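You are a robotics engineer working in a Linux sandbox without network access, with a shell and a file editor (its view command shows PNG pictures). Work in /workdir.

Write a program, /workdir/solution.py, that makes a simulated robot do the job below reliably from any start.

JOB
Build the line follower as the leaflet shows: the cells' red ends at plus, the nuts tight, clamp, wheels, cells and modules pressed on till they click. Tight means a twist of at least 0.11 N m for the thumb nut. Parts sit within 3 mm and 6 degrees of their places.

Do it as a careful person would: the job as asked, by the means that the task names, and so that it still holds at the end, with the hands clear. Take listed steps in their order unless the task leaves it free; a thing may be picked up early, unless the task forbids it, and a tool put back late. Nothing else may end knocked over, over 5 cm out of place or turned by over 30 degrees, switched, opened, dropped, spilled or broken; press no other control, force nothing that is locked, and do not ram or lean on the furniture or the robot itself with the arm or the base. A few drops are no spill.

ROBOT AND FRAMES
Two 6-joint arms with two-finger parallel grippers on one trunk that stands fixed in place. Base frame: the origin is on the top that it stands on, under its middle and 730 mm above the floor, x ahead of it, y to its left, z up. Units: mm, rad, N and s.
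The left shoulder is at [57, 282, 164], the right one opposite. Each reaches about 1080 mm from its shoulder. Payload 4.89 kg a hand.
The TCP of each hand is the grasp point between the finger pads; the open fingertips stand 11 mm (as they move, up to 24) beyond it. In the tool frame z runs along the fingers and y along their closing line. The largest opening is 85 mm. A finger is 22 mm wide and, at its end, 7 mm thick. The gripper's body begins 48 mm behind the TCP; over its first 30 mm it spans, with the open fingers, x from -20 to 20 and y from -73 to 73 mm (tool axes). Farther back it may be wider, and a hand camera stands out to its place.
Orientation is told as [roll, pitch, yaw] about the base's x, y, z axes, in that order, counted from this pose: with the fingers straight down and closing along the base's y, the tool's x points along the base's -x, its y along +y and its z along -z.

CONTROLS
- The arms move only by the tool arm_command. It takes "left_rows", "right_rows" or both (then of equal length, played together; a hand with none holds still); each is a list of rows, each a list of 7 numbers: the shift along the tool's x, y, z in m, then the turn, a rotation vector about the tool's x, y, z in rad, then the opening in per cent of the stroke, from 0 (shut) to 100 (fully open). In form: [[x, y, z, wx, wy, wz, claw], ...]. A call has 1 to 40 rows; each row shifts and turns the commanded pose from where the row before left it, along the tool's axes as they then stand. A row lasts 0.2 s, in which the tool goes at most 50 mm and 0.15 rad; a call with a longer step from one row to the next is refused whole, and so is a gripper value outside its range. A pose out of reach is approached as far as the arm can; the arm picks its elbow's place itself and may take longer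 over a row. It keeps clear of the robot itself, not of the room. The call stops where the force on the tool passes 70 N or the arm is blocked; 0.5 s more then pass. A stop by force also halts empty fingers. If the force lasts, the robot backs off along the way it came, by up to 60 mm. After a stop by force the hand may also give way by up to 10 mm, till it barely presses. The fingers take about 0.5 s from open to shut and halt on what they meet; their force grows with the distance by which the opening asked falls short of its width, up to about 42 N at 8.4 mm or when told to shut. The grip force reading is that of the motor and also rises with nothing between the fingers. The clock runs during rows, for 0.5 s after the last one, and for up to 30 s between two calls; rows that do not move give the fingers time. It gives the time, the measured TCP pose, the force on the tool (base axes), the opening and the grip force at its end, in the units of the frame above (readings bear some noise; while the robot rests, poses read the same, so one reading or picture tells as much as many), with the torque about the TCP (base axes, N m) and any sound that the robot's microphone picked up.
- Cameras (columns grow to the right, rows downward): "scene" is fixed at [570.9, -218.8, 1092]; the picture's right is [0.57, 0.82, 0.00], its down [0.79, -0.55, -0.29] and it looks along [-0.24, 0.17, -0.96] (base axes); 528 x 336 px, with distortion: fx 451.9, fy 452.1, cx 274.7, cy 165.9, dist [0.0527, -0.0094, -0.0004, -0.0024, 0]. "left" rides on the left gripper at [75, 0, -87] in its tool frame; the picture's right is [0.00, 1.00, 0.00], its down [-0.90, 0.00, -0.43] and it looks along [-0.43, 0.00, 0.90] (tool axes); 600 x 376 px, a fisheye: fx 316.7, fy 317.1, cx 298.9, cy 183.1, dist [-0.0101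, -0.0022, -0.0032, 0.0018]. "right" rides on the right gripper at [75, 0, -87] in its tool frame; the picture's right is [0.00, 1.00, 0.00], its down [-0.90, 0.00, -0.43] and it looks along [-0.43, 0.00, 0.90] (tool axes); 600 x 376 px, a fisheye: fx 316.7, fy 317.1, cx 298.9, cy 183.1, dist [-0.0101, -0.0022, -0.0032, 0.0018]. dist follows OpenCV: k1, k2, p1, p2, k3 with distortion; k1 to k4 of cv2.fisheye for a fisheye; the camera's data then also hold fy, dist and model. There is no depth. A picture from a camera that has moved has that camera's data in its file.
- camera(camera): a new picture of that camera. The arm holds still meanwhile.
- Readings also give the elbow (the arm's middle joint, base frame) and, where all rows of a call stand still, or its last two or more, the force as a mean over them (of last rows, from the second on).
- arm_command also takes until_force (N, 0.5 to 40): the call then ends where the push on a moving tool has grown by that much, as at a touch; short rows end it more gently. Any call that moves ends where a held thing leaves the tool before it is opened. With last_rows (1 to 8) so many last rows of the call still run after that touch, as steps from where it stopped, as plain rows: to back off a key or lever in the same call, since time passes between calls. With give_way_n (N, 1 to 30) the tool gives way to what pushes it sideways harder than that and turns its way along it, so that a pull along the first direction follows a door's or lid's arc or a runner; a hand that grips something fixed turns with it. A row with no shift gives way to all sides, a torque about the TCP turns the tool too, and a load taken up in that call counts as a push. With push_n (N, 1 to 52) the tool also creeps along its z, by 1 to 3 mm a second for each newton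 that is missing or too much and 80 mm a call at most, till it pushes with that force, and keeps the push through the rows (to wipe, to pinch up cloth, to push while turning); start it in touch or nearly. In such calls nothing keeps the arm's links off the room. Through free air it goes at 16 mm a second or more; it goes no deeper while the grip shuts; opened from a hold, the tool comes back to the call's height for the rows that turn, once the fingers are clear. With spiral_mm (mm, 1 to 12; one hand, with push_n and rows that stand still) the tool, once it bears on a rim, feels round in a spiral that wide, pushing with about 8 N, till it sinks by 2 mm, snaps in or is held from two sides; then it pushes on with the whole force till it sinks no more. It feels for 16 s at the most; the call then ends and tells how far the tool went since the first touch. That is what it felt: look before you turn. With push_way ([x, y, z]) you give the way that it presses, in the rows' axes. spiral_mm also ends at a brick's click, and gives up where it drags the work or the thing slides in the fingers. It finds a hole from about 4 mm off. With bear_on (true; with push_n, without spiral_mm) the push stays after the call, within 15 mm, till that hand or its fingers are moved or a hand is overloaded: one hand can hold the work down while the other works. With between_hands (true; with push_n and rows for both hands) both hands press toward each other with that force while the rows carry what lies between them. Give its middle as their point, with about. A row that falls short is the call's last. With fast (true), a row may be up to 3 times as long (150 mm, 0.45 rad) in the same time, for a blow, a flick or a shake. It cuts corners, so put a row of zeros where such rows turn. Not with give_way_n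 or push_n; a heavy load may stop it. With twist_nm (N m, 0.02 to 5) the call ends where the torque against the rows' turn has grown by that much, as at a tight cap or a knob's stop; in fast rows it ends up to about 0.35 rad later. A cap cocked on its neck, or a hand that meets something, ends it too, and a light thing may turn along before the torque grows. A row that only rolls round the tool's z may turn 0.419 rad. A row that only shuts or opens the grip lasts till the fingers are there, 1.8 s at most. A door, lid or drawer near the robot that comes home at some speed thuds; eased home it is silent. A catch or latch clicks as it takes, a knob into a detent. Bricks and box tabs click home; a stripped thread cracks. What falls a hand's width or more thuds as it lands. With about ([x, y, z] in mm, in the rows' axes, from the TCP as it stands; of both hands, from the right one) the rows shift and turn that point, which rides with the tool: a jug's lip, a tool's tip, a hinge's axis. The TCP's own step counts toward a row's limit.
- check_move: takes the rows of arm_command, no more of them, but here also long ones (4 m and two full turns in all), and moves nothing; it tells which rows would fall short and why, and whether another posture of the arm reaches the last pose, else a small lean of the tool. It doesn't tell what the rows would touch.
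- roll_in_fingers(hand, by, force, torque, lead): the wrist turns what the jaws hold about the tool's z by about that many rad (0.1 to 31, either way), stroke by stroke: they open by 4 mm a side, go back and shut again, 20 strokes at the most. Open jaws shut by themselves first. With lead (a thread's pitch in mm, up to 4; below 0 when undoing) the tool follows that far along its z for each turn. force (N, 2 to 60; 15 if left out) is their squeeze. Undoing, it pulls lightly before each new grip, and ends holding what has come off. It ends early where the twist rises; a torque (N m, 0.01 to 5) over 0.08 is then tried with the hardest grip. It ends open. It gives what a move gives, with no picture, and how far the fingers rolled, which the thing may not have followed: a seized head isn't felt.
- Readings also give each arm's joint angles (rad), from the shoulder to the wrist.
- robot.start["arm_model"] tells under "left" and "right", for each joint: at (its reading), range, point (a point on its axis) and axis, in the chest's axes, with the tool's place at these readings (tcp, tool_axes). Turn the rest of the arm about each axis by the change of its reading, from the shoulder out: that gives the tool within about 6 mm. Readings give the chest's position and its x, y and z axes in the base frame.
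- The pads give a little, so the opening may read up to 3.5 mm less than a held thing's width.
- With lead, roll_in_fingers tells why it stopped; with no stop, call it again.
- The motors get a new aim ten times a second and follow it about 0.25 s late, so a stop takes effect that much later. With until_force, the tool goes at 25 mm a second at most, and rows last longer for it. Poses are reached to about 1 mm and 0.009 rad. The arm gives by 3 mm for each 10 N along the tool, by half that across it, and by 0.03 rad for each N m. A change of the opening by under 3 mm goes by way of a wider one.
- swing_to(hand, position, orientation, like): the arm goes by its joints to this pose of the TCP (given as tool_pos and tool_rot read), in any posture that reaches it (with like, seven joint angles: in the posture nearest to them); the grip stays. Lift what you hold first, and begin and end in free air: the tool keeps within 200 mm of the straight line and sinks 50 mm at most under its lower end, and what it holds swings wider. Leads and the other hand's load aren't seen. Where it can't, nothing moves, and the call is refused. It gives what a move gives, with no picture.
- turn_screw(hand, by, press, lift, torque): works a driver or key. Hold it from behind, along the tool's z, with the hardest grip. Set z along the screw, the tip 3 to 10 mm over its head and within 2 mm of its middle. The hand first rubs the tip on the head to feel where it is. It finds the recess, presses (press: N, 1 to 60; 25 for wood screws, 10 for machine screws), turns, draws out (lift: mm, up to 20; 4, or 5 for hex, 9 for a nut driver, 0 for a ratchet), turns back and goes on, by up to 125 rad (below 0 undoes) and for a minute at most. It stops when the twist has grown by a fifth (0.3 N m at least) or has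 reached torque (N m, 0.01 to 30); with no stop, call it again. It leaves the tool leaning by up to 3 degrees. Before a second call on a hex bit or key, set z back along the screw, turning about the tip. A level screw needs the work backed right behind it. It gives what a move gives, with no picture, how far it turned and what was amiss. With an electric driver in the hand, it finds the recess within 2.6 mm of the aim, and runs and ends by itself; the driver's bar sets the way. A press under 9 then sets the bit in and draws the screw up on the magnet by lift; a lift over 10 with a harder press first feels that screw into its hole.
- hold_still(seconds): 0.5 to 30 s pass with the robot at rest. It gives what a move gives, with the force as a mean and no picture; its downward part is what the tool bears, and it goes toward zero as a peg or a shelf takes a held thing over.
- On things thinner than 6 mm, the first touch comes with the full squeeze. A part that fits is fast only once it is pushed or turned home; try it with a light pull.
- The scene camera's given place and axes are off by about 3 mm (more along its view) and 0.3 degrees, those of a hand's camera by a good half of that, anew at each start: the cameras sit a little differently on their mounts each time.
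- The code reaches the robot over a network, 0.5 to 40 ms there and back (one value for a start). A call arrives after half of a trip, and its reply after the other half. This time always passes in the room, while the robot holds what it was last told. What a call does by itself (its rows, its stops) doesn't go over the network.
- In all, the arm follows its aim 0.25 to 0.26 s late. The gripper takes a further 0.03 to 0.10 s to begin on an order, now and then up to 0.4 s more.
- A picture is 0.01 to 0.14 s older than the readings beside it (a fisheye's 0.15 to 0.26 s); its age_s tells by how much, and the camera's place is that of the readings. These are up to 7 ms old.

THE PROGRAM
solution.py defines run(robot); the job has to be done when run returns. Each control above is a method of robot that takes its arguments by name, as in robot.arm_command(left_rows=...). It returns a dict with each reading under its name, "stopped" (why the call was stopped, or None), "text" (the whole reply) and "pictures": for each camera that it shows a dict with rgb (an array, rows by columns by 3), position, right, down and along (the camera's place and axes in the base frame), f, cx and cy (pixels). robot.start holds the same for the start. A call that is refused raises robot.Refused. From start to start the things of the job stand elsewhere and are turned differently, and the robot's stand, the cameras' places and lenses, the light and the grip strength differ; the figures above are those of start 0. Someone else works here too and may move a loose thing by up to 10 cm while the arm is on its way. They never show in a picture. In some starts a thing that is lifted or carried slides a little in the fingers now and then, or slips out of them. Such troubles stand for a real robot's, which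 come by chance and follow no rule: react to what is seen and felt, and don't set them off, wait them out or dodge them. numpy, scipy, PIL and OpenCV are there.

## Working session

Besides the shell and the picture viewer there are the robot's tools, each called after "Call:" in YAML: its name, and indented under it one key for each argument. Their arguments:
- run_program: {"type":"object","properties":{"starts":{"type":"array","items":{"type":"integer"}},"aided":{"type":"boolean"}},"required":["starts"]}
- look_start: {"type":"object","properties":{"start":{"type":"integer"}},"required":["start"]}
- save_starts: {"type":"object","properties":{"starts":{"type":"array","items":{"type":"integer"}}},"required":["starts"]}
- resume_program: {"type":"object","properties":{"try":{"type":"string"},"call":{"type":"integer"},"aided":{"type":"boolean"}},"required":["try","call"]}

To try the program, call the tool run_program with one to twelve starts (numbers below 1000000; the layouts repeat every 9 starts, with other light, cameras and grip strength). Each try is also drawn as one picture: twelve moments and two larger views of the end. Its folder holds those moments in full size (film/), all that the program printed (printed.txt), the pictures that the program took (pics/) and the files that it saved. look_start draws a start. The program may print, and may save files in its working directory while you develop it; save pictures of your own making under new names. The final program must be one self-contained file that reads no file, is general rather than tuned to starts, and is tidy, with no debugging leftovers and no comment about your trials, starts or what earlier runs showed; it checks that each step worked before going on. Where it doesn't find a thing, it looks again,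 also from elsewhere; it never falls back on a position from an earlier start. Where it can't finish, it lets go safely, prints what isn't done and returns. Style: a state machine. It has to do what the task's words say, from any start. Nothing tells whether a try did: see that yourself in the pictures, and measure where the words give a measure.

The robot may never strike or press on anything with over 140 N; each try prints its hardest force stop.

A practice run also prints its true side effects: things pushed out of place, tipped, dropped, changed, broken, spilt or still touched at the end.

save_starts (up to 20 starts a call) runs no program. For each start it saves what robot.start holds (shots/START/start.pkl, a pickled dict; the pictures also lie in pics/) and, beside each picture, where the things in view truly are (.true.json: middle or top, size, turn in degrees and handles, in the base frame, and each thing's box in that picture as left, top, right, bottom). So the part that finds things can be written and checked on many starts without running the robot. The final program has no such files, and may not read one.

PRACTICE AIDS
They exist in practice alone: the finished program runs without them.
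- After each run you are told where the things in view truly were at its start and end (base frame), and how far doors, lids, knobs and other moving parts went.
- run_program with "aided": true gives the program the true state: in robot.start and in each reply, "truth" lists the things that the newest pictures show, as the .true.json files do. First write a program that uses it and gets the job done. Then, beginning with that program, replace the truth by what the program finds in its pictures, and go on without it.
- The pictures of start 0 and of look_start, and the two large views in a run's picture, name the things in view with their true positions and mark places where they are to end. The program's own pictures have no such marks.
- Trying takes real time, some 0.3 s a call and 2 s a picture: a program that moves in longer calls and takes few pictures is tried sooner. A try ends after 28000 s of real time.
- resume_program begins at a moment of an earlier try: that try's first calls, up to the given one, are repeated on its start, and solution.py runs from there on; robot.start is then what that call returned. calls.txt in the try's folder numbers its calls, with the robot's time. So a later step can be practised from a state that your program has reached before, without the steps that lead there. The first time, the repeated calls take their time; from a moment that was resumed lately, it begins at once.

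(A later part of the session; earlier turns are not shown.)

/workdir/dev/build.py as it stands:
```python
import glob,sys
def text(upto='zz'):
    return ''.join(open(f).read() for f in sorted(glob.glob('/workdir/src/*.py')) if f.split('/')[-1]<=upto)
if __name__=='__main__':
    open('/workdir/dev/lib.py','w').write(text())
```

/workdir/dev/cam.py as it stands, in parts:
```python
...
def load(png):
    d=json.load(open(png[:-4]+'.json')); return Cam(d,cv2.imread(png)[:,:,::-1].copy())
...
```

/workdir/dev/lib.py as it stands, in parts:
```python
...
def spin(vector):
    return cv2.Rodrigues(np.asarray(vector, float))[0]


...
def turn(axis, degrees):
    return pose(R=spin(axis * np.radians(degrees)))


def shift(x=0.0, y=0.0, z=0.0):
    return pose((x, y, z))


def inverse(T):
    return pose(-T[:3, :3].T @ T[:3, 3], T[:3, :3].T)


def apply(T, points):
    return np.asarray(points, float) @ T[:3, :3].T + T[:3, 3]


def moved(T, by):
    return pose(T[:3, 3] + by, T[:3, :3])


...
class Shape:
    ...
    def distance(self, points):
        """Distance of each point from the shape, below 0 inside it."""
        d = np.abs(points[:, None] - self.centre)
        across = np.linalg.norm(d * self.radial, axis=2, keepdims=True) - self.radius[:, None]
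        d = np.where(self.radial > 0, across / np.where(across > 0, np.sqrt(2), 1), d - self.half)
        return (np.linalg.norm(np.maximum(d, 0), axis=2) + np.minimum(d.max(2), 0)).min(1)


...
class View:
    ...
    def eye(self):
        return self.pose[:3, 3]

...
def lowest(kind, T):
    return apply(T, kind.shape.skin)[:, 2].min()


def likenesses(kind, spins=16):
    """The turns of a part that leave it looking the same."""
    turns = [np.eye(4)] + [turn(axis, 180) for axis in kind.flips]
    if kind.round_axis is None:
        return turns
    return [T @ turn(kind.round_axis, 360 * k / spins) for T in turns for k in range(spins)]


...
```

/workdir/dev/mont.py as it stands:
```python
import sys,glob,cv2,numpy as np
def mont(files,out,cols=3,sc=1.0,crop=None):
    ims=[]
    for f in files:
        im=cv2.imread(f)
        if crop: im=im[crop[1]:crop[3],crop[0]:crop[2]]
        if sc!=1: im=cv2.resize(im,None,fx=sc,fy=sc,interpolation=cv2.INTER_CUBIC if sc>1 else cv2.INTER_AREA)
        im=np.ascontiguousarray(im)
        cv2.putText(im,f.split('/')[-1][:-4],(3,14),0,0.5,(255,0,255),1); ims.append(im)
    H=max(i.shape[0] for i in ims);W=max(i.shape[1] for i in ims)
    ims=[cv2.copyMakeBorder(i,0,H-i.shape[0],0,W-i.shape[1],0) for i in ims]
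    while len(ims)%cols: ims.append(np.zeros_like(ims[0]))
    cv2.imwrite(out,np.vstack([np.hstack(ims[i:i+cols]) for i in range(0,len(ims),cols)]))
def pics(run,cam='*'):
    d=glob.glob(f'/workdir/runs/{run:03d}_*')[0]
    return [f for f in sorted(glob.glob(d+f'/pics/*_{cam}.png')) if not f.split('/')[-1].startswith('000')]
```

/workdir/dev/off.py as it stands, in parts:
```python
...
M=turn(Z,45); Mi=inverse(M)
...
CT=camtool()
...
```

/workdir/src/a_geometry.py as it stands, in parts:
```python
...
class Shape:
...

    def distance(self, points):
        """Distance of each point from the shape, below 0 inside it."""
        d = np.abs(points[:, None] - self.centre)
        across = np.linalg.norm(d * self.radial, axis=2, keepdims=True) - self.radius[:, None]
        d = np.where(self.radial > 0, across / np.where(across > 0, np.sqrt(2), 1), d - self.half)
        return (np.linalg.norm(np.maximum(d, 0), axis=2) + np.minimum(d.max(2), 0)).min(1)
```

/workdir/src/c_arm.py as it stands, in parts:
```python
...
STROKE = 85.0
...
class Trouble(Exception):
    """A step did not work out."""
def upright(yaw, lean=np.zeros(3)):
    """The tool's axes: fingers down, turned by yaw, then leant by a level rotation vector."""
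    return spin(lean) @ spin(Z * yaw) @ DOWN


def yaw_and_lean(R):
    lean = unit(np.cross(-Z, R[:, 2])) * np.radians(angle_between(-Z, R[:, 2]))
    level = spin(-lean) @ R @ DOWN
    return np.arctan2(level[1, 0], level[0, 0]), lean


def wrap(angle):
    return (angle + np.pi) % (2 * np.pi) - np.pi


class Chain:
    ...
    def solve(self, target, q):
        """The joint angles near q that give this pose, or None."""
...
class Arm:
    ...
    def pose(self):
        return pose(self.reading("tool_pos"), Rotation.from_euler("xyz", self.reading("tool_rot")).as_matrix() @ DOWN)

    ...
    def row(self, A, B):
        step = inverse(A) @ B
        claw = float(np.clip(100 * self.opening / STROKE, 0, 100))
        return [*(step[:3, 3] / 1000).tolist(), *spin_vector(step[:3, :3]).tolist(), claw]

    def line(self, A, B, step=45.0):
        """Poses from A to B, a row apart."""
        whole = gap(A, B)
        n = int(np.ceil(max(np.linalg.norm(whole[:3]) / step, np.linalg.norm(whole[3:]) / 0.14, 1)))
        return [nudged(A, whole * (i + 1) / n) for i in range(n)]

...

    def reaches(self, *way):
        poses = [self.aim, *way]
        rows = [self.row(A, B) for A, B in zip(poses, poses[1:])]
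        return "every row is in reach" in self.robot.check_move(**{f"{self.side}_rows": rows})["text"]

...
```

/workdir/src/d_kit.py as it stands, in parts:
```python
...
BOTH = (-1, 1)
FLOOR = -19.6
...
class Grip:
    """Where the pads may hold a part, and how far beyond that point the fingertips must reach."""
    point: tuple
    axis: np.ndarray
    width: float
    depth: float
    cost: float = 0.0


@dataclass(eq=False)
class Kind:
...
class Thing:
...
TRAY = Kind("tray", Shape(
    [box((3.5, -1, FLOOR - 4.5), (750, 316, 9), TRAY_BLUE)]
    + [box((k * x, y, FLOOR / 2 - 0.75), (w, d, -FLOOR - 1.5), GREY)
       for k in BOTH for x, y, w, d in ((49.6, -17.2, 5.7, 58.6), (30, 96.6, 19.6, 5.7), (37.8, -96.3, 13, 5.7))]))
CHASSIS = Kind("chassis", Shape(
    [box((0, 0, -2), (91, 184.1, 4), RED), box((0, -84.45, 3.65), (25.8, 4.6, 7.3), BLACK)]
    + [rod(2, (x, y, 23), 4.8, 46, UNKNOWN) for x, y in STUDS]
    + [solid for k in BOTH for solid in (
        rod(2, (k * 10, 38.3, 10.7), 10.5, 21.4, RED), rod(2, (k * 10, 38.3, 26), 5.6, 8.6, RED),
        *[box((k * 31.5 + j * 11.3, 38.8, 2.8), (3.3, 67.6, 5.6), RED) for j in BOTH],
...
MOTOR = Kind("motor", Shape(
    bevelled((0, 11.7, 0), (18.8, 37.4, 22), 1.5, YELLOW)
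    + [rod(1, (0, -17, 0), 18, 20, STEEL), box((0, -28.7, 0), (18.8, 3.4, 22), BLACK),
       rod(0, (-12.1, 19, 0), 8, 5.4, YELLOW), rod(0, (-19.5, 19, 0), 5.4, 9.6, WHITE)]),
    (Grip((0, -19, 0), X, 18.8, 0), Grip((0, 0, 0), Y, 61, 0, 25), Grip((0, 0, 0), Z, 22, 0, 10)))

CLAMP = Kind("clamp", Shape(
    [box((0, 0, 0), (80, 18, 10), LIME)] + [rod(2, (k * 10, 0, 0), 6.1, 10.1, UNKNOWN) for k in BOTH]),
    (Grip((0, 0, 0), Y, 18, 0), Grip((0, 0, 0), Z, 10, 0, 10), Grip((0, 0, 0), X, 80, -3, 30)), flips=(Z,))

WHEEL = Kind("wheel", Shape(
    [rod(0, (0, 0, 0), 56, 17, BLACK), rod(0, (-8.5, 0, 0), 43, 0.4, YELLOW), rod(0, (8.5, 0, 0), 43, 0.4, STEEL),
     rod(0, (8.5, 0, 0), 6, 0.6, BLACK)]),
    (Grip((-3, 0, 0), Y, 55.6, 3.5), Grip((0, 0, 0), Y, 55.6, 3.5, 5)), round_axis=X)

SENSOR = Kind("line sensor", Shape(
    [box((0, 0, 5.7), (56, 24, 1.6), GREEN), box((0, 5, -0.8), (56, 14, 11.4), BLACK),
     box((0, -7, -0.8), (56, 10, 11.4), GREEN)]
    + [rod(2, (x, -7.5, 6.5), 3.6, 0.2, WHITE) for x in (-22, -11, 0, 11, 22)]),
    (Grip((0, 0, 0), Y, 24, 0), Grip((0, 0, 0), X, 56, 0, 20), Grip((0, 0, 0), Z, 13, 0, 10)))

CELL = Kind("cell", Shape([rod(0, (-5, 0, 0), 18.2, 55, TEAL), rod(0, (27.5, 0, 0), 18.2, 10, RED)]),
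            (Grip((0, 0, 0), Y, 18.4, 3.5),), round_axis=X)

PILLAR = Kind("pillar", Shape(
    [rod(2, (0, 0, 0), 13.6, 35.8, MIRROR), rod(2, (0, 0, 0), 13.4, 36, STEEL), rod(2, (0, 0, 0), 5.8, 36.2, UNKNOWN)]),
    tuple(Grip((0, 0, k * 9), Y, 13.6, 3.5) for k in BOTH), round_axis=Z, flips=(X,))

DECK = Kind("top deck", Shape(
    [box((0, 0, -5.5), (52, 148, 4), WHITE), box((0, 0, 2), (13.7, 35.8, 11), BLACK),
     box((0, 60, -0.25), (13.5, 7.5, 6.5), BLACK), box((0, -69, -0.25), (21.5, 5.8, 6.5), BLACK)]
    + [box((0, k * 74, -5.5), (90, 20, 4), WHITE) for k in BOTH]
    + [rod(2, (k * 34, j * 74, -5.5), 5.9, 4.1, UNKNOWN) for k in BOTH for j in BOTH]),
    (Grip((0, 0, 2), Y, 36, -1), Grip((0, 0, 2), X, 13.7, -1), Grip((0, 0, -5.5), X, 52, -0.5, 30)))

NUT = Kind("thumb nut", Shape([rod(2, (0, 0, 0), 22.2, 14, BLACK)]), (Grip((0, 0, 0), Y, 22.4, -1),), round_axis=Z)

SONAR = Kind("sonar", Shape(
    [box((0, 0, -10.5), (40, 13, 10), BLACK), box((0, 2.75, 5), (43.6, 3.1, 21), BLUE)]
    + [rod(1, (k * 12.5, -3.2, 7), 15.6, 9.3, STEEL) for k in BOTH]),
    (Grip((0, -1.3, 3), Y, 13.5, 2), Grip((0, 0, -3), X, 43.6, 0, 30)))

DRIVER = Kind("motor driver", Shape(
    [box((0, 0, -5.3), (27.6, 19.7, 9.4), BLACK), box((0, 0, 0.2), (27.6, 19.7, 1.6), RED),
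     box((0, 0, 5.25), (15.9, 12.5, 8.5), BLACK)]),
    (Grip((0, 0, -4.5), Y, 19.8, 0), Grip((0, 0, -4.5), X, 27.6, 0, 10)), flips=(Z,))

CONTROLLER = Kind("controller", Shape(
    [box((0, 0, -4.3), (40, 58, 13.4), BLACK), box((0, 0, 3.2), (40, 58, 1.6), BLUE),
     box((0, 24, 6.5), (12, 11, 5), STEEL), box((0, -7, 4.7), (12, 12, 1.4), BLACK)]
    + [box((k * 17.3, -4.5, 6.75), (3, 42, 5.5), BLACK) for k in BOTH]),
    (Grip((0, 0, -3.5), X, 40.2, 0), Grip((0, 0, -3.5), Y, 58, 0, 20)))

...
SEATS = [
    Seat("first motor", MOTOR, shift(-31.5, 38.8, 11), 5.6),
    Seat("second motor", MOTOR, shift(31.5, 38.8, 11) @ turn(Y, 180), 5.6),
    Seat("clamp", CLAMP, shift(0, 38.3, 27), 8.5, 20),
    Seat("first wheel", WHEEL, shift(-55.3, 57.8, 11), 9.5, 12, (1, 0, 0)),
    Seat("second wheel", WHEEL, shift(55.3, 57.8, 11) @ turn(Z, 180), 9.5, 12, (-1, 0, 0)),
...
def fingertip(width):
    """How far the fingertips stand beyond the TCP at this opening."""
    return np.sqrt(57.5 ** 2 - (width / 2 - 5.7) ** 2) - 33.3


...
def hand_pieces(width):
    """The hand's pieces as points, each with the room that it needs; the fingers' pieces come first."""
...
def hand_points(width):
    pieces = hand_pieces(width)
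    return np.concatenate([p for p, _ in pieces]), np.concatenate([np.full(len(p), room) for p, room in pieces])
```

View /workdir/v/a.png

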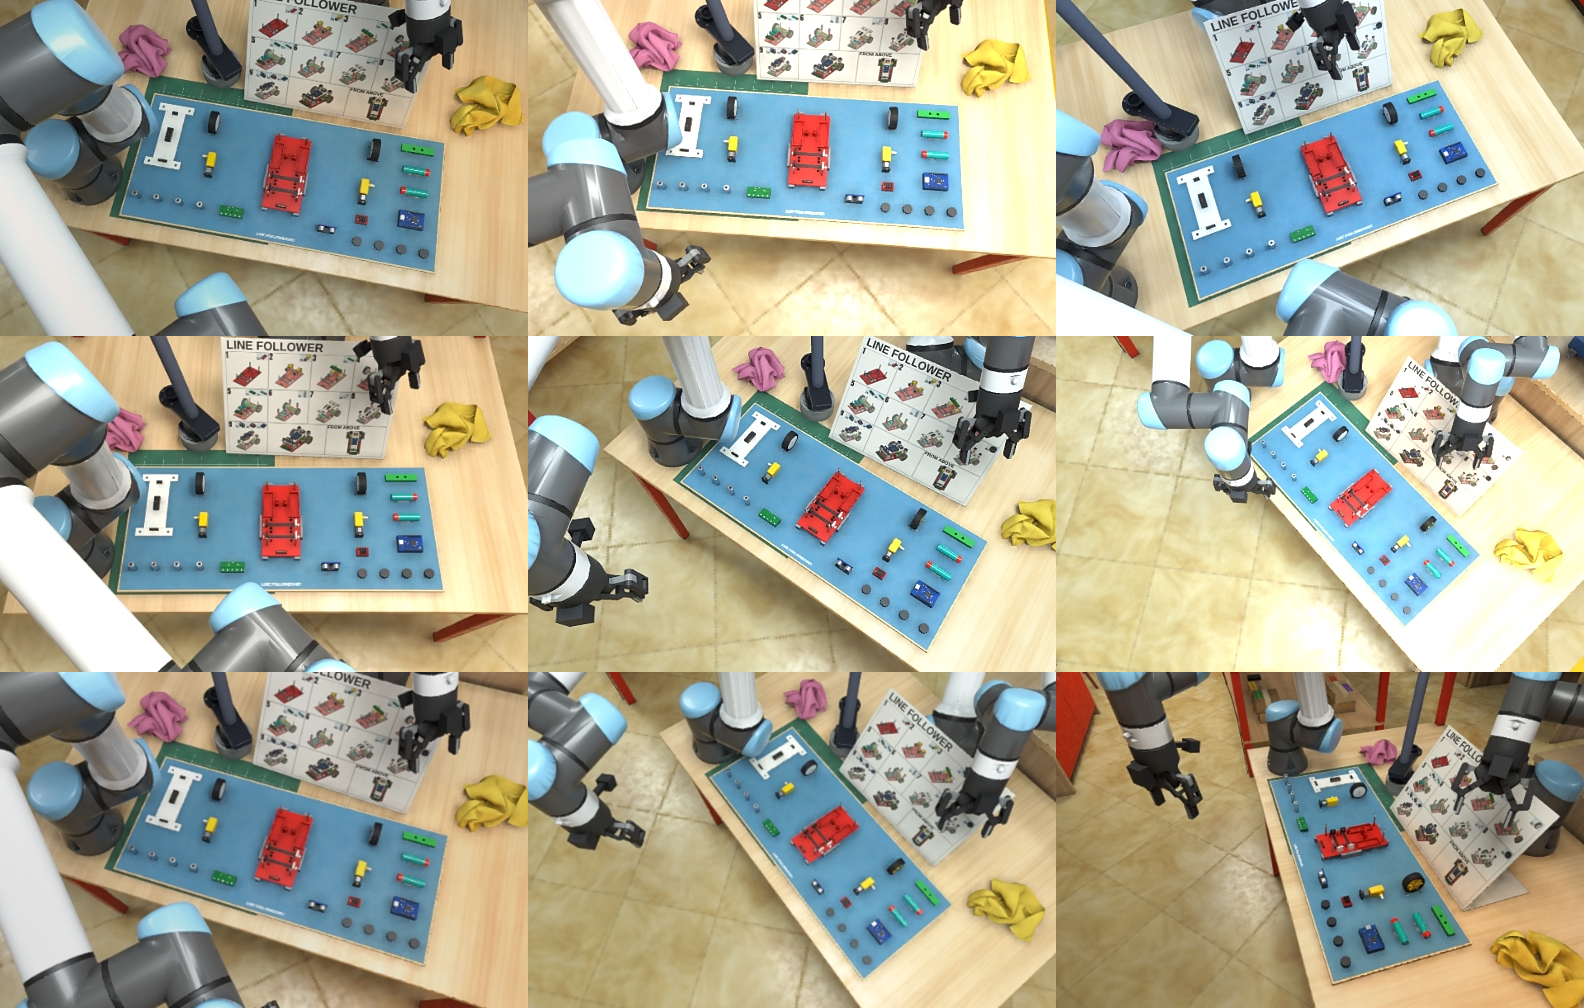

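```bash
cd /workdir; cat > src/g_plan.py <<'E'


# ------------------------------------------------------------------------------------------------
# Planning: poses of the hand that are in reach and keep clear of things
# ------------------------------------------------------------------------------------------------

HOVER = 55.0


class Bench:
    """What is known to stand on the table."""

    def __init__(self, place):
        self.tray, self.chassis = Thing(TRAY, place), Thing(CHASSIS, place)
        self.fitted, self.loose = {}, []

    @property
    def assembly(self):
        return [self.chassis, *self.fitted.values()]

    @property
    def ground(self):
        return self.tray.place[2] + FLOOR

    def things(self, *but):
        return [thing for thing in (self.tray, *self.assembly, *self.loose) if thing not in but]

    def under_leaflet(self, points):
        """How much higher the points would have to be to keep clear of the leaflet behind the tray."""
        local = apply(inverse(self.tray.pose), points)
        return ((local[:, 1] - 175) / 0.45 - local[:, 2] + 1e3 * np.minimum(local[:, 1] - 160, 0)).max()

    def bounds(self, things):
        """The lower and upper corners of boxes round all solids, in the tray's frame."""
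        corners = []
        for thing in things:
            T, shape = inverse(self.tray.pose) @ thing.pose, thing.kind.shape
            centre, half = apply(T, shape.centre), shape.half @ np.abs(T[:3, :3]).T
            corners.append(np.stack([centre - half, centre + half]))
        return np.concatenate(corners, 1)


def clearance(tool, width, things):
    """The room between the hand and the things, beyond what it needs."""
    points, room = hand_points(round(width))
    points, least = apply(tool, points), 50.0
    for thing in things:
        shape, local = thing.kind.shape, apply(inverse(thing.pose), points)
        near = ((local > shape.low - 16) & (local < shape.high + 16)).all(1)
        if near.any():
            least = min(least, (shape.distance(local[near]) - room[near]).min())
    return least


def lean(T):
    return np.degrees(np.arccos(np.clip(-T[..., 2, 2], -1, 1)))


def backed(tool, distance):
    return tool @ shift(z=-distance)


@functools.lru_cache(maxsize=None)
def holds(kind):
    """The ways to hold a part: the grip, the tool's pose in the part's frame, and a cost."""
    found = []
    for grip, side, pitch, extra in itertools.product(kind.grips, BOTH, range(0, 360, 5), (0, 1.5, 3, 6)):
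        y = side * grip.axis
        z = spin(y * np.radians(pitch)) @ np.roll(grip.axis, 1)
        place = grip.point + z * (grip.depth + extra - fingertip(grip.width))
        found.append((grip, pose(place, np.c_[np.cross(y, z), y, z]), grip.cost - 2 * min(extra, grip.spare)))
    return found


@dataclass
class Plan:
    """How to take a part and where it is to go."""
    thing: Thing
    grip: Grip
    pick: np.ndarray
    opening: float
    goal: np.ndarray
    hold: np.ndarray


class Planner:
    def __init__(self, arm, bench, camera):
        self.arm, self.bench, self.camera = arm, bench, camera

    def strain(self, T):
        """A cost for leaning the tool, for bringing the wrist close to the shoulder and for winding it up."""
        wrist = T[..., :3, 3] - 242 * T[..., :3, 2] - self.arm.chain.point[0]
        radius = np.hypot(wrist[..., 0], wrist[..., 1])
        winding = wrap(np.arctan2(-T[..., 1, 0], -T[..., 0, 0]) - np.arctan2(wrist[..., 1], wrist[..., 0]))
        cost = lean(T) ** 2 / 60 + 0.15 * np.maximum(300 - radius, 0) + 0.4 * winding ** 2
        return np.where((radius > 255) & (lean(T) < 52), cost, np.inf)

    def free(self, tool, width, things):
        return (self.bench.under_leaflet(apply(tool, hand_points(round(width))[0])) < 0
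                and clearance(tool, width, things) > 0)

    def viewpoint(self, target, distance, wish):
        """The pose, turned as nearly as wished, that has the target in the middle of the picture."""
        leans = [np.zeros(3)] + [spin(Z * k * np.pi / 4) @ X * a for k in range(8) for a in (0.2, 0.4, 0.6)]
        yaw, wished_lean = yaw_and_lean(wish)
        sight = self.camera[:3, 3] + distance * self.camera[:3, 2]
        turns = [wish] + [upright(yaw + k * np.pi / 6, lean) for k in range(12) for lean in leans + [wished_lean]]
        poses = np.array([pose(target - R @ sight, R) for R in turns])
        cost = 0.3 * self.strain(poses) + 30 * np.linalg.norm(poses[:, :3, :3] - wish, axis=(1, 2))
        for i in np.argsort(cost)[:np.isfinite(cost).sum()]:
            T = poses[i]
            if self.rise(T, STROKE, None) <= 0 and self.arm.posture(T) is not None and self.arm.can_go(T):
                return T
        raise Trouble("no place to look from")

    def rise(self, tool, width, load):
        """How much higher the hand and its load would have to be to pass over everything."""
        bench, pieces = self.bench, hand_pieces(round(width))
        points = apply(tool, hand_points(round(width))[0])
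        local, starts = apply(inverse(bench.tray.pose), points), np.cumsum([0] + [len(p) for p, _ in pieces[:-1]])
        own = np.stack([np.minimum.reduceat(local, starts), np.maximum.reduceat(local, starts)])
        if load:
            own = np.concatenate([own, bench.bounds([Thing(load.kind, tool @ load.pose)])], 1)
        low, high = bench.bounds(bench.things())
        over = ((own[0, :, None, :2] < high[:, :2] + 14) & (own[1, :, None, :2] > low[:, :2] - 14)).all(2)
        rises = (high[:, 2] - own[0, :, None, 2])[over]
        return max(rises.max(initial=FLOOR - own[0, :, 2].min()) + 11, bench.under_leaflet(points))

    def route(self, goal, width, load=None):
        """Poses from where the hand is to the goal that pass low over everything."""
        arm, way = self.arm, [self.arm.aim]
        for corner in arm.sweep(arm.aim, arm.joints, goal):
            way += arm.line(way[-1], corner, 25)
        heights = np.array([T[2, 3] + max(self.rise(T, width, load), 0) for T in way])
        heights = np.max([heights, np.r_[heights[1:], 0], np.r_[0, heights[:-1]]], 0)
        heights = np.minimum(np.maximum.accumulate(heights), np.maximum.accumulate(heights[::-1])[::-1])
        return [moved(T, Z * (height - T[2, 3])) for T, height in zip(way, heights)] + [goal]

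    def opening(self, tool, grip, thing, margins):
        """The first of the openings at which the hand can come to this part and leave it, or None."""
        others = self.bench.things(thing)
        if not self.free(tool, grip.width, others):
            return None
        for margin in margins:
            width = min(grip.width + margin, STROKE)
            if all(self.free(backed(tool, d), width, others + [thing]) for d in (0, 12, 30)):
                return width
        return None

    def plan(self, things, goals, way=-Z, most_lean=90):
        """The easiest way to bring one of these parts to one of the goals, or None."""
        kind, options = things[0].kind, []
        sources = [(thing, thing.pose @ turned) for thing in things for turned in likenesses(kind)]
        origins, goals = (np.array(a) for a in ([T for _, T in sources], [T @ S for T in goals for S in likenesses(kind)]))
        for grip, hold, cost in holds(kind):
            picks, places = origins @ hold, goals @ hold
            pick_cost, place_cost = self.strain(picks), np.where(lean(places) < most_lean, self.strain(places), np.inf)
            options.append((cost + pick_cost.min() + place_cost.min(), grip, hold, pick_cost, place_cost))
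        best, least = None, np.inf
        for bound, grip, hold, pick_cost, place_cost in sorted(options, key=lambda option: option[0]):
            if bound >= least:
                break
            place = self.cheapest(place_cost, lambda i: self.placing(Thing(kind, goals[i]), grip, hold, way))
            pick = place and self.cheapest(pick_cost, lambda i: self.picking(sources[i][0], grip, origins[i] @ hold))
            if pick:
                cost = bound - pick_cost.min() - place_cost.min() + pick[0] + place[0]
                if cost < least:
                    thing, origin = sources[pick[1]]
                    least, best = cost, Plan(thing, grip, origin @ hold, pick[2], goals[place[1]], hold)
        return best

    @staticmethod
    def cheapest(costs, check):
        """The cost, index and opening of the cheapest choice that passes the check; narrow openings cost more."""
        for i in np.argsort(costs)[:min(np.isfinite(costs).sum(), 24)]:
            opening, penalty = check(i)
            if opening:
                return costs[i] + penalty, i, opening
        return None

    def picking(self, thing, grip, tool):
        opening = self.opening(tool, grip, thing, (18, 11, 6))
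        if opening and self.arm.can_work(backed(tool, HOVER), tool, moved(tool, 40 * Z)):
            return opening, 0.5 * (min(grip.width + 18, STROKE) - opening)
        return None, 0

    def placing(self, thing, grip, hold, way):
        tool = thing.pose @ hold
        opening = self.opening(tool, grip, thing, (5,))
        if opening and self.arm.can_work(moved(tool, -15 * way + 60 * Z), tool, backed(tool, HOVER)):
            return opening, 0
        return None, 0
E
python - <<'E'
import re
p='/workdir/src/c_arm.py'; s=open(p).read()
i=s.index('    def reaches(self')
s=s[:i]+'''    def posture(self, T):
        """The joint angles for this pose with the elbow up, or None."""
        ends = (self.chain.tool, T)
        wrists = [P[:3, 3] - 242 * P[:3, 2] - self.chain.point[0] for P in ends]
        swing = wrap(np.diff([np.arctan2(wrist[1], wrist[0]) for wrist in wrists])[0])
        yaw = np.diff([yaw_and_lean(P[:3, :3])[0] for P in ends])[0]
        q = self.chain.solve(T, self.chain.at + [swing, 0, 0, 0, 0, wrap(swing - yaw)])
        return q if q is not None and q[2] > 0.35 and 0.5 < q[4] < 2.6 and abs(q[5]) < 2.9 else None

    def sweep(self, A, qa, B):
        """Poses from A to B that turn the hand the way round which its last joint allows."""
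        qb = self.posture(B)
        if qb is None:
            raise Trouble("a pose is out of reach")
        (yaw_a, lean_a), (yaw_b, lean_b) = yaw_and_lean(A[:3, :3]), yaw_and_lean(B[:3, :3])
        by_joints = (qb[0] - qa[0]) - (qb[5] - qa[5])
        swing = by_joints + wrap(yaw_b - yaw_a - by_joints)
        n = int(max(abs(swing) / 0.55, np.linalg.norm(lean_b - lean_a) / 0.55, 0)) + 1
        return [pose(A[:3, 3] + s * (B - A)[:3, 3], upright(yaw_a + s * swing, lean_a + s * (lean_b - lean_a)))
                for s in (np.arange(n) + 1) / n]

    def reaches(self, *way):
        poses = [self.aim, *way]
        rows = [self.row(A, B) for A, B in zip(poses, poses[1:])]
        return "every row is in reach" in self.robot.check_move(**{f"{self.side}_rows": rows})["text"]

    def can_go(self, first, *more):
        return self.reaches(*self.sweep(self.aim, self.joints, first), *more)

    def can_work(self, *way):
        return all(self.posture(T) is not None for T in way)
'''
open(p,'w').write(s)
p='/workdir/src/d_kit.py'; s=open(p).read()
s=s.replace('''    """Where the pads may hold a part, and how far beyond that point the fingertips must reach."""''','''    """Where the pads may hold a part, how far beyond that point the fingertips must reach, and how much more helps."""''')
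s=s.replace('''    cost: float = 0.0

''','''    cost: float = 0.0
    spare: float = 3.0

''',1)
open(p,'w').write(s)
E
python dev/build.py; cat > dev/layout.py <<'E'
from off import *
def layout(B=False):
    du=100*B; ch=M@shift(220+du,-252.4,28.6); b=Bench(ch)
    def add(k,u,v,R=np.eye(4)):
        T=M@shift(u+du,v,9)@R; b.loose.append(Thing(k,moved(T,Z*(9-lowest(k,T)))))
    add(MOTOR,37.5,-264.5); add(MOTOR,402.5,-264.5,turn(Y,180)); add(WHEEL,18,-159); add(WHEEL,422,-159,turn(Z,180))
    add(DECK,-90.5,-205)
    for u in (-125,-73,-21,31): add(PILLAR,u,-370)
    add(SENSOR,105,-370.5); add(SONAR,335,-370); add(DRIVER,415,-332.5); add(CONTROLLER,530,-312,turn(Z,90))
    for u in (410,462,514,566): add(NUT,u,-385)
    add(CLAMP,530,-132); add(CELL,530,-188); add(CELL,530,-243,turn(Z,180))
    return b
E
cat > dev/t5.py <<'E'
from layout import *
import types,sys
st=pickle.load(open('/workdir/shots/0/start.pkl','rb'))
arm=Arm(types.SimpleNamespace(start=st),'right')
def tl(T):
    m=Mi@T; y,l=yaw_and_lean(m[:3,:3]); return 'xdir %4.0f lean %2.0f->%4.0f'%(np.degrees(wrap(y+np.pi)),lean(T),np.degrees(np.arctan2(m[1,2],m[0,2])))
for B in (0,1):
    b=layout(B); P=Planner(arm,b,CT)
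    for seat in SEATS:
        t=time.time(); c=[x for x in b.loose if x.kind is seat.kind]
        p=P.plan(c,[b.chassis.pose@seat.pose],b.chassis.pose[:3,:3]@seat.way,2 if seat.kind is NUT else 90)
        if p is None: print(seat.name,'NONE %.1f s'%(time.time()-t)); th=c[0]
        else:
            th=p.thing; tipz=(p.pick@shift(z=fingertip(p.grip.width)))[2,3]-9
            print('%-13s %.1fs'%(seat.name,time.time()-t),(Mi@th.pose)[:2,3].round(),'w',p.grip.width,'open %.0f tip %.1f'%(p.opening,tipz),'| pick',tl(p.pick),'| place',tl(p.goal@p.hold))
        b.loose.remove(th); b.fitted[seat]=Thing(seat.kind,b.chassis.pose@seat.pose)
E
cd dev; OMP_NUM_THREADS=1 python t5.py
```

```text
first motor   1.0s [  38. -264.] w 18.8 open 37 tip 8.0 | pick xdir  -90 lean  0->  90 | place xdir  -90 lean  0->  90
second motor  0.5s [ 402. -264.] w 18.8 open 37 tip 8.0 | pick xdir  -90 lean  0->  27 | place xdir  -90 lean  0->  27
clamp         0.8s [ 530. -132.] w 18 open 36 tip 2.0 | pick xdir -180 lean  0->  -0 | place xdir -180 lean  0->  -0
first wheel   0.7s [  18. -159.] w 55.6 open 74 tip 21.5 | pick xdir -180 lean  0-> -90 | place xdir -180 lean  0-> -90
second wheel  0.4s [ 422. -159.] w 55.6 open 74 tip 21.5 | pick xdir -180 lean  0->  -0 | place xdir -180 lean  0->  -0
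line sensor   0.9s [ 105. -370.] w 24 open 42 tip 3.5 | pick xdir -180 lean  0->  -0 | place xdir -180 lean  0->  -0
cell 1        0.4s [ 530. -188.] w 18.4 open 36 tip 2.6 | pick xdir -180 lean  0-> -90 | place xdir -180 lean  0-> -90
cell 2 NONE 31.9 s
pillar 1      34.4s [  31. -370.] w 13.6 open 32 tip 23.6 | pick xdir -180 lean  5->-180 | place xdir -158 lean  5->-157
pillar 2      48.8s [ -21. -370.] w 13.6 open 32 tip 23.7 | pick xdir -180 lean 10-> 180 | place xdir  -22 lean 10-> -22
pillar 3      2.2s [ -73. -370.] w 13.6 open 32 tip 21.0 | pick xdir -180 lean 20->-180 | place xdir  157 lean 20-> 158
pillar 4      2.4s [-125. -370.] w 13.6 open 32 tip 21.5 | pick xdir  157 lean 30-> 158 | place xdir  157 lean 30-> 158
top deck      0.9s [ -90. -205.] w 36 open 54 tip 7.6 | pick xdir -180 lean 15-> 180 | place xdir -180 lean 15-> 180
thumb nut 1   0.4s [ 566. -385.] w 22.4 open 40 tip 5.0 | pick xdir -180 lean  0->  -0 | place xdir -157 lean  0->  22
thumb nut 2   0.3s [ 514. -385.] w 22.4 open 40 tip 5.0 | pick xdir -180 lean  0->  -0 | place xdir -180 lean  0->  -0
thumb nut 3   0.3s [ 462. -385.] w 22.4 open 40 tip 5.0 | pick xdir -180 lean  0->  -0 | place xdir -157 lean  0->  22
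thumb nut 4   0.3s [ 410. -385.] w 22.4 open 40 tip 5.0 | pick xdir -180 lean  0->  -0 | place xdir -180 lean  0->  -0
sonar         0.6s [ 335. -370.] w 13.5 open 32 tip 13.5 | pick xdir -180 lean  0->  -0 | place xdir -180 lean  0->  -0
motor driver  0.7s [ 415. -332.] w 19.8 open 38 tip 2.5 | pick xdir -180 lean  0->  -0 | place xdir -180 lean  0->  -0
controller    0.6s [ 530. -312.] w 40.2 open 58 tip 4.5 | pick xdir -180 lean  0->   0 | place xdir   90 lean  0-> -90
first motor   0.5s [ 137. -264.] w 18.8 open 37 tip 8.0 | pick xdir  -90 lean  0->  90 | place xdir  -90 lean  0->  90
second motor  0.5s [ 502. -264.] w 18.8 open 37 tip 8.0 | pick xdir  -90 lean  0->  27 | place xdir  -90 lean  0->  27
clamp         3.2s [ 630. -132.] w 18 open 36 tip 3.6 | pick xdir -180 lean  5->  -0 | place xdir -180 lean  5->  -0
first wheel   0.4s [ 118. -159.] w 55.6 open 74 tip 21.5 | pick xdir -180 lean  0-> -90 | place xdir -180 lean  0-> -90
second wheel  0.4s [ 522. -159.] w 55.6 open 74 tip 21.5 | pick xdir -180 lean  0->  -0 | place xdir -180 lean  0->  -0
line sensor   0.5s [ 205. -370.] w 24 open 42 tip 3.5 | pick xdir -180 lean  0->  -0 | place xdir -180 lean  0->  -0
cell 1        2.0s [ 630. -188.] w 18.4 open 36 tip 2.6 | pick xdir -180 lean  5->  -0 | place xdir -180 lean  5->  -0
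cell 2 NONE 31.4 s
pillar 1      29.1s [ 131. -370.] w 13.6 open 32 tip 23.6 | pick xdir -180 lean  0-> -90 | place xdir -158 lean  0-> -90
pillar 2      33.2s [  79. -370.] w 13.6 open 32 tip 23.6 | pick xdir -180 lean  0-> -90 | place xdir -180 lean  0-> -90
pillar 3      4.4s [  27. -370.] w 13.6 open 32 tip 20.6 | pick xdir -180 lean  5->-180 | place xdir  157 lean  5-> 158
pillar 4      0.4s [ -25. -370.] w 13.6 open 32 tip 20.7 | pick xdir -180 lean 10->-180 | place xdir -180 lean 10->-180
top deck      0.5s [   9. -205.] w 36 open 54 tip 7.5 | pick xdir -180 lean  0->  -0 | place xdir -180 lean  0->  -0
thumb nut 1   0.8s [ 614. -385.] w 22.4 open 40 tip 5.0 | pick xdir -180 lean  0->  -0 | place xdir -157 lean  0->  22
thumb nut 2   0.8s [ 562. -385.] w 22.4 open 40 tip 5.0 | pick xdir -180 lean  0->  -0 | place xdir -180 lean  0->  -0
thumb nut 3   1.0s [ 510. -385.] w 22.4 open 40 tip 5.0 | pick xdir -180 lean  0->  -0 | place xdir -157 lean  0->  22
thumb nut 4 NONE 8.4 s
sonar         0.2s [ 435. -370.] w 13.5 open 32 tip 13.5 | pick xdir -180 lean  0->  -0 | place xdir -180 lean  0->  -0
motor driver  0.3s [ 515. -332.] w 19.8 open 38 tip 2.5 | pick xdir -180 lean  0->  -0 | place xdir -180 lean  0->  -0
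controller    0.4s [ 630. -312.] w 40.2 open 58 tip 4.5 | pick xdir -180 lean  0->   0 | place xdir   90 lean  0-> -90
```

```bash
cd /workdir; python - <<'E'
p='/workdir/src/a_geometry.py'; s=open(p).read()
i=s.index('    def distance(self, points):')
s=s[:i]+'''    def touches(self, points, room):
        """Whether any point is nearer to the shape than its room."""
        near = ((points > self.low - room[:, None]) & (points < self.high + room[:, None])).all(1)
        if not near.any():
            return False
        points, room = points[near], room[near, None]
        k = ((self.centre + self.half > (points - room).min(0)) & (self.centre - self.half < (points + room).max(0))).all(1)
        d = np.abs(points[:, None] - self.centre[k])
        across = np.linalg.norm(d * self.radial[k], axis=2, keepdims=True) - self.radius[k, None]
        d = np.where(self.radial[k] > 0, across / np.where(across > 0, np.sqrt(2), 1), d - self.half[k])
        return (np.linalg.norm(np.maximum(d, 0), axis=2) + np.minimum(d.max(2), 0) < room).any()
'''
open(p,'w').write(s)
p='/workdir/src/g_plan.py'; s=open(p).read()
i=s.index('def clearance('); j=s.index('def lean(')
s=s[:i]+s[j:]
s=s.replace('''        return (self.bench.under_leaflet(apply(tool, hand_points(round(width))[0])) < 0
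                and clearance(tool, width, things) > 0)
''','''        points, room = hand_points(round(width, 1))
        points = apply(tool, points)
        near = sorted(things, key=lambda thing: np.linalg.norm(thing.place - tool[:3, 3]))
        return self.bench.under_leaflet(points) < 0 and not any(
            thing.kind.shape.touches(apply(inverse(thing.pose), points), room)
            for thing in near if np.linalg.norm(thing.place - tool[:3, 3]) < thing.kind.shape.reach + 160)
''')
s=s.replace('''    for grip, side, pitch, extra in itertools.product(kind.grips, BOTH, range(0, 360, 5), (0, 1.5, 3, 6)):
        y = side * grip.axis
        z = spin(y * np.radians(pitch)) @ np.roll(grip.axis, 1)
        place = grip.point + z * (grip.depth + extra - fingertip(grip.width))
        found.append((grip, pose(place, np.c_[np.cross(y, z), y, z]), grip.cost - 2 * min(extra, grip.spare)))
''','''    for grip, side, pitch in itertools.product(kind.grips, BOTH if kind.round_axis is None else [1], range(0, 360, 10)):
        y = side * grip.axis
        z = spin(y * np.radians(pitch)) @ np.roll(grip.axis, 1)
        for extra in {0, grip.spare / 2, grip.spare}:
            place = grip.point + z * (grip.depth + extra - fingertip(grip.width))
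            found.append((grip, pose(place, np.c_[np.cross(y, z), y, z]), grip.cost - extra))
''')
s=s.replace("if bound >= least:","if bound > least - 2:").replace("thing, (5,))","thing, (5, 3.6))")
open(p,'w').write(s)
p='/workdir/src/d_kit.py'; s=open(p).read()
s=s.replace('''    cost: float = 0.0
    spare: float = 3.0
''','''    spare: float = 0.0
    cost: float = 0.0
''')
for a,b in [("(Grip((0, -19, 0), X, 18.8, 0), Grip((0, 0, 0), Y, 61, 0, 25), Grip((0, 0, 0), Z, 22, 0, 10))","(Grip((0, -19, 0), X, 18.8, 0, 3), Grip((0, 0, 0), Y, 61, 0, 3, 25), Grip((0, 0, 0), Z, 22, 0, 3, 10))"),
("(Grip((0, 0, 0), Y, 18, 0), Grip((0, 0, 0), Z, 10, 0, 10), Grip((0, 0, 0), X, 80, -3, 30))","(Grip((0, 0, 0), Y, 18, -1, 3), Grip((0, 0, 0), Z, 10, 0, 3, 10), Grip((0, 0, 0), X, 80, -3, 0, 30))"),
("(Grip((-3, 0, 0), Y, 55.6, 3.5), Grip((0, 0, 0), Y, 55.6, 3.5, 5))","(Grip((-3, 0, 0), Y, 55.6, 3.5, 1), Grip((0, 0, 0), Y, 55.6, 3.5, 0, 5))"),
("(Grip((0, 0, 0), Y, 24, 0), Grip((0, 0, 0), X, 56, 0, 20), Grip((0, 0, 0), Z, 13, 0, 10))","(Grip((0, 0, 0), Y, 24, 0, 3), Grip((0, 0, 0), X, 56, 0, 3, 20), Grip((0, 0, 0), Z, 13, 0, 3, 10))"),
("Grip((0, 0, 0), Y, 18.4, 3.5)","Grip((0, 0, 0), Y, 18.4, 2.5, 1)"),
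("tuple(Grip((0, 0, k * 9), Y, 13.6, 3.5) for k in BOTH)","(Grip((0, 0, 9), Y, 13.6, 2, 3), Grip((0, 0, 0), Z, 36, 0, 3, 20))"),
("(Grip((0, 0, 2), Y, 36, -1), Grip((0, 0, 2), X, 13.7, -1), Grip((0, 0, -5.5), X, 52, -0.5, 30))","(Grip((0, 0, 2), Y, 36, -1, 3), Grip((0, 0, 2), X, 13.7, -1, 3, 2), Grip((0, 0, -5.5), X, 52, -0.5, 0, 30))"),
("Grip((0, 0, 0), Y, 22.4, -1)","Grip((0, 0, 0), Y, 22.4, -0.5)"),
("(Grip((0, -1.3, 3), Y, 13.5, 2), Grip((0, 0, -3), X, 43.6, 0, 30))","(Grip((0, -1.3, 3), Y, 13.5, 2, 3), Grip((0, 0, -3), X, 43.6, 0, 3, 30))"),
("(Grip((0, 0, -4.5), Y, 19.8, 0), Grip((0, 0, -4.5), X, 27.6, 0, 10))","(Grip((0, 0, -4.5), Y, 19.8, -1, 3), Grip((0, 0, -4.5), X, 27.6, -1, 3, 10))"),
("(Grip((0, 0, -3.5), X, 40.2, 0), Grip((0, 0, -3.5), Y, 58, 0, 20))","(Grip((0, 0, -3.5), X, 40.2, 0, 3), Grip((0, 0, -3.5), Y, 58, 0, 3, 20))")]:
    assert a in s,a; s=s.replace(a,b)
open(p,'w').write(s)
E
python dev/build.py; cd dev;  OMP_NUM_THREADS=1 python t5.py | cut -c1-130; grep -n "CELL" -A12 /workdir/runs/014_start0/solution.py | head -30;  grep -n "CELL" -A8 /workdir/runs/013_start0/solution.py | head -20; grep -A22 "^CELL" /workdir/runs/014_start0/log.txt | sed 's/  */ /g' | cut -c1-140
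```

```text
first motor   0.3s [  38. -264.] w 18.8 open 37 tip 8.0 | pick xdir  -90 lean  0->  90 | place xdir  -90 lean  0->  90
second motor  0.2s [ 402. -264.] w 18.8 open 37 tip 8.0 | pick xdir  -90 lean  0->  27 | place xdir  -90 lean  0->  27
clamp         0.2s [ 530. -132.] w 18 open 36 tip 3.0 | pick xdir -180 lean  0->  -0 | place xdir -180 lean  0->  -0
first wheel   0.1s [  18. -159.] w 55.6 open 74 tip 23.5 | pick xdir -180 lean  0->  -0 | place xdir -180 lean  0->  -0
second wheel  0.1s [ 422. -159.] w 55.6 open 74 tip 23.5 | pick xdir -180 lean  0->  90 | place xdir -180 lean  0->  90
line sensor   0.3s [ 105. -370.] w 24 open 42 tip 3.5 | pick xdir -180 lean  0->  -0 | place xdir -180 lean  0->  -0
cell 1        0.1s [ 530. -188.] w 18.4 open 36 tip 5.6 | pick xdir -180 lean  0->  -0 | place xdir -180 lean  0->  -0
cell 2        0.4s [ 530. -243.] w 18.4 open 36 tip 6.6 | pick xdir -180 lean  0->  90 | place xdir    0 lean 22->  90
pillar 1      0.2s [  31. -370.] w 13.6 open 32 tip 23.6 | pick xdir -180 lean  0->  -0 | place xdir -157 lean  0->  23
pillar 2      0.2s [ -21. -370.] w 13.6 open 32 tip 23.7 | pick xdir -180 lean 10-> 180 | place xdir  -23 lean 10-> -23
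pillar 3      0.2s [ -73. -370.] w 13.6 open 32 tip 22.4 | pick xdir -180 lean 20-> 180 | place xdir  157 lean 20-> 158
pillar 4      0.2s [-125. -370.] w 13.6 open 32 tip 22.8 | pick xdir  157 lean 30-> 158 | place xdir -180 lean 30-> 180
top deck      0.3s [ -90. -205.] w 36 open 54 tip 9.1 | pick xdir -180 lean 20-> 180 | place xdir -180 lean 20-> 180
thumb nut 1   0.1s [ 566. -385.] w 22.4 open 40 tip 7.5 | pick xdir -180 lean  0->  -0 | place xdir -157 lean  0->  23
thumb nut 2   0.1s [ 514. -385.] w 22.4 open 40 tip 7.5 | pick xdir -180 lean  0->  -0 | place xdir -180 lean  0->  -0
thumb nut 3   0.1s [ 462. -385.] w 22.4 open 40 tip 7.5 | pick xdir -180 lean  0->  -0 | place xdir -157 lean  0->  23
thumb nut 4   0.1s [ 410. -385.] w 22.4 open 40 tip 7.5 | pick xdir -180 lean  0->  -0 | place xdir -180 lean  0->  -0
sonar         0.3s [ 335. -370.] w 13.5 open 32 tip 13.5 | pick xdir -180 lean  0->  -0 | place xdir -180 lean  0->  -0
motor driver  0.3s [ 415. -332.] w 19.8 open 38 tip 3.5 | pick xdir -180 lean  0->  -0 | place xdir -180 lean  0->  -0
controller    0.3s [ 530. -312.] w 40.2 open 58 tip 4.5 | pick xdir -180 lean  0->   0 | place xdir   90 lean  0-> -90
first motor   0.2s [ 137. -264.] w 18.8 open 37 tip 8.0 | pick xdir  -90 lean  0->  90 | place xdir  -90 lean  0->  90
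second motor  0.2s [ 502. -264.] w 18.8 open 37 tip 8.0 | pick xdir  -90 lean  0->  27 | place xdir  -90 lean  0->  27
clamp         0.9s [ 630. -132.] w 18 open 36 tip 4.6 | pick xdir -180 lean 10->  -0 | place xdir -180 lean 10->  -0
first wheel   0.1s [ 118. -159.] w 55.6 open 74 tip 23.5 | pick xdir -180 lean  0->  -0 | place xdir -180 lean  0->  -0
second wheel  0.1s [ 522. -159.] w 55.6 open 74 tip 23.5 | pick xdir -180 lean  0->  90 | place xdir -180 lean  0->  90
line sensor   0.2s [ 205. -370.] w 24 open 42 tip 3.5 | pick xdir -180 lean  0->  -0 | place xdir -180 lean  0->  -0
cell 1        0.5s [ 630. -188.] w 18.4 open 36 tip 5.6 | pick xdir -180 lean 10->  -0 | place xdir -180 lean 10->  -0
cell 2        0.5s [ 630. -243.] w 18.4 open 36 tip 6.6 | pick xdir -180 lean  0->  90 | place xdir    0 lean 22->  90
pillar 1      0.2s [ 131. -370.] w 13.6 open 32 tip 23.6 | pick xdir -180 lean  0->  -0 | place xdir -157 lean  0->  23
pillar 2      0.2s [  79. -370.] w 13.6 open 32 tip 23.6 | pick xdir -180 lean  0->  -0 | place xdir -180 lean  0->  -0
pillar 3      0.2s [  27. -370.] w 13.6 open 32 tip 22.1 | pick xdir -180 lean  0->  -0 | place xdir -180 lean  0->  -0
pillar 4      0.1s [ -25. -370.] w 13.6 open 32 tip 22.2 | pick xdir -180 lean 10-> 180 | place xdir -180 lean 10-> 180
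top deck      0.2s [   9. -205.] w 36 open 54 tip 7.5 | pick xdir -180 lean  0->  -0 | place xdir -180 lean  0->  -0
thumb nut 1   0.1s [ 614. -385.] w 22.4 open 40 tip 7.5 | pick xdir -180 lean  0->  -0 | place xdir -157 lean  0->  23
thumb nut 2   0.1s [ 562. -385.] w 22.4 open 40 tip 7.5 | pick xdir -180 lean  0->  -0 | place xdir -180 lean  0->  -0
thumb nut 3   0.1s [ 510. -385.] w 22.4 open 40 tip 7.5 | pick xdir -180 lean  0->  -0 | place xdir -157 lean  0->  23
thumb nut 4 NONE 0.8 s
sonar         0.2s [ 435. -370.] w 13.5 open 32 tip 13.5 | pick xdir -180 lean  0->  -0 | place xdir -180 lean  0->  -0
motor driver  0.2s [ 515. -332.] w 19.8 open 38 tip 3.5 | pick xdir -180 lean  0->  -0 | place xdir -180 lean  0->  -0
controller    0.1s [ 630. -312.] w 40.2 open 58 tip 4.5 | pick xdir -180 lean  0->   0 | place xdir   90 lean  0-> -90
9:    log('CELL press')
10-    T=G(CH,(18,-45.3,19.5),180,0)
11-    a.travel(up(T,20),opening=0); a.pic()
12-    probe(a,T,18,forces=(8,14,20,30),st=3); a.move(up(a.aim,50)); a.pic()
13-    u,(x,y),pitch=-73.6,(-34,-65.7),22
14-    log('PILLAR')
15-    g=M@shift(u,-370,9+30)@ori(0,0)@turn(Z,180)@turn(Y,pitch)@shift(z=-tip(14)+8)
16-    a.pick(g,14,margin=14)
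17-    T=CH@shift(x+.5,y-.5,30)@ori(180,0)@turn(Y,pitch)@shift(z=-tip(14)+8)
18-    a.above(T,50,pic=False)
19-    a.move(up(T,1),step=4,rest=1,until_force=6); a.say('down',T)
20-    a.release(22,T)
21-    log('DECK')
20:        log('CELL')
21-        g=G(M,(529.4,v,9+3),180,18)
22-        a.pick(g,18,pic=True,margin=8)
23-        T=G(CH,(0,y-.5,1.5+3),xd,18)
24-        a.above(T,18)
25-        probe(a,T,18,st=2); a.pic(); a.release(23,T); a.pic()
26-    for u,(x,y),pitch,off in ((30.3,(-34,82.3),0,0),(-21.4,(34,82.3),18,1.0),(-73.6,(-34,-65.7),22,0),(-126,(34,-65.7),32,0)):
27-        log('PILLAR')
28-        g=M@shift(u,-370,9+30)@ori(0,0)@turn(Z,180)@turn(Y,pitch)@shift(z=-tip(14)+8)
CELL press
 in t 531.5 p [-1.2 0.6 17.2 0. 7. -2.5] F [ 0.1 -0.1 -0.6] M [ 0.01 -0.01 0.01] w 0.0 34.1 []
 in t 532.5 p [-1.1 0.6 14. 0. 7. -2.5] F [ 0.6 -1. 0.4] M [-0.01 -0. 0.03] w 0.0 34.0 []
 in t 533.4 p [-1.3 0.3 11.6 0. 7. -2.5] F [ 0.4 -0.2 -0.3] M [-0.04 -0.01 0.01] w 0.0 33.6 []
 in t 534.3 p [-1.3 0.5 8.4 0. 7. -2.5] F [0.1 0.6 0.2] M [-0.01 -0. 0.01] w 0.0 34.2 []
 in t 535.3 p [-1.3 0.3 4.9 0. 7. -2.5] F [-0.4 -1. 0.3] M [ 0.01 -0.01 0. ] w 0.0 34.5 []
 in t 536.2 p [-1.2 0.5 2. 0. 7. -2.5] F [-0.3 1. -1. ] M [-0.03 0.01 -0.01] w 0.0 34.0 []
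 in t 537.1 p [-0.9 -0.4 -0.1 0. 5. -2.5] F [-1.2 1.1 2. ] M [-0.01 -0.01 0.02] w 0.0 31.7 []
 push 8 t 538.3 p [-0.8 -0.4 -0.3 0. 7. -2.5] F [-2.4 -0.4 8. ] M [-0. 0.08 -0.03] w 0.0 31.6 []
 push 14 t 539.4 p [-0.7 -0.5 -0.5 0. 5. -2.5] F [-4.7 1.4 16.1] M [-0.01 0.06 -0.03] w 0.0 31.8 []
 push 20 t 540.5 p [-0.7 -0.5 -0.6 0. 4. -2.5] F [-3. 2.2 20.3] M [ 0.08 0.06 -0.05] w 0.0 31.9 []
 push 30 t 541.6 p [-0.7 -0.5 -0.8 0. 4. -2.5] F [-6.6 2.5 31.1] M [0.06 0.14 0. ] w 0.0 31.4 []
PILLAR
at grasp t 555.4 p [ 0.2 -0.2 0.2 -1.9 0. 4.4] F [-0.4 1.3 0.3] M [ 0.02 -0.01 -0.02] w 28.0 0.0 []
shut t 556.4 p [ 0.1 -0.1 0.2 -1.9 0. 4.4] F [-0.1 0.7 -0.9] M [0.01 0.02 0.01] w 13.7 42.1 []
lifted t 557.7 p [-0.7 -0.3 40.9 -1.9 0. 4.4] F [-0.1 0.6 -0.1] M [ 0.01 0.01 -0.03] w 13.7 41.7 []
above t 565.5 p [-0.1 0.6 49.8 4.6 0. 2.6] F [ 0.1 -0.6 0. ] M [-0.01 -0.02 0. ] w 13.7 41.8 []
down t 568.8 p [-0.5 -0.9 1.5 4.6 0. 2.6] F [ 0.5 0.1 -1.1] M [0.01 0.01 0. ] w 13.7 42.0 []
open t 569.7 p [-0.5 -0.9 1.5 4.6 0. 2.6] F [ 0.1 0.1 -0.9] M [-0.01 0.01 0.01] w 22.5 0.0 []
clear t 570.9 p [-0. -0.5 51.3 4.6 -2. 2.6] F [0.5 0.1 0. ] M [-0. 0.03 -0.03] w 22.5 0.0 []
DECK
at grasp t 583.5 p [ 0. -0.2 0.2 1.9 2. 0.9] F [-0.6 0.5 1. ] M [0.01 0.01 0. ] w 47.3 0.1 []
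shut t 584.5 p [ 0. -0.2 0.3 -6.5 2. 2.2] F [-0.3 0.1 0.5] M [-0.12 -0.06 -0.03] w 36.1 41.2 []
```

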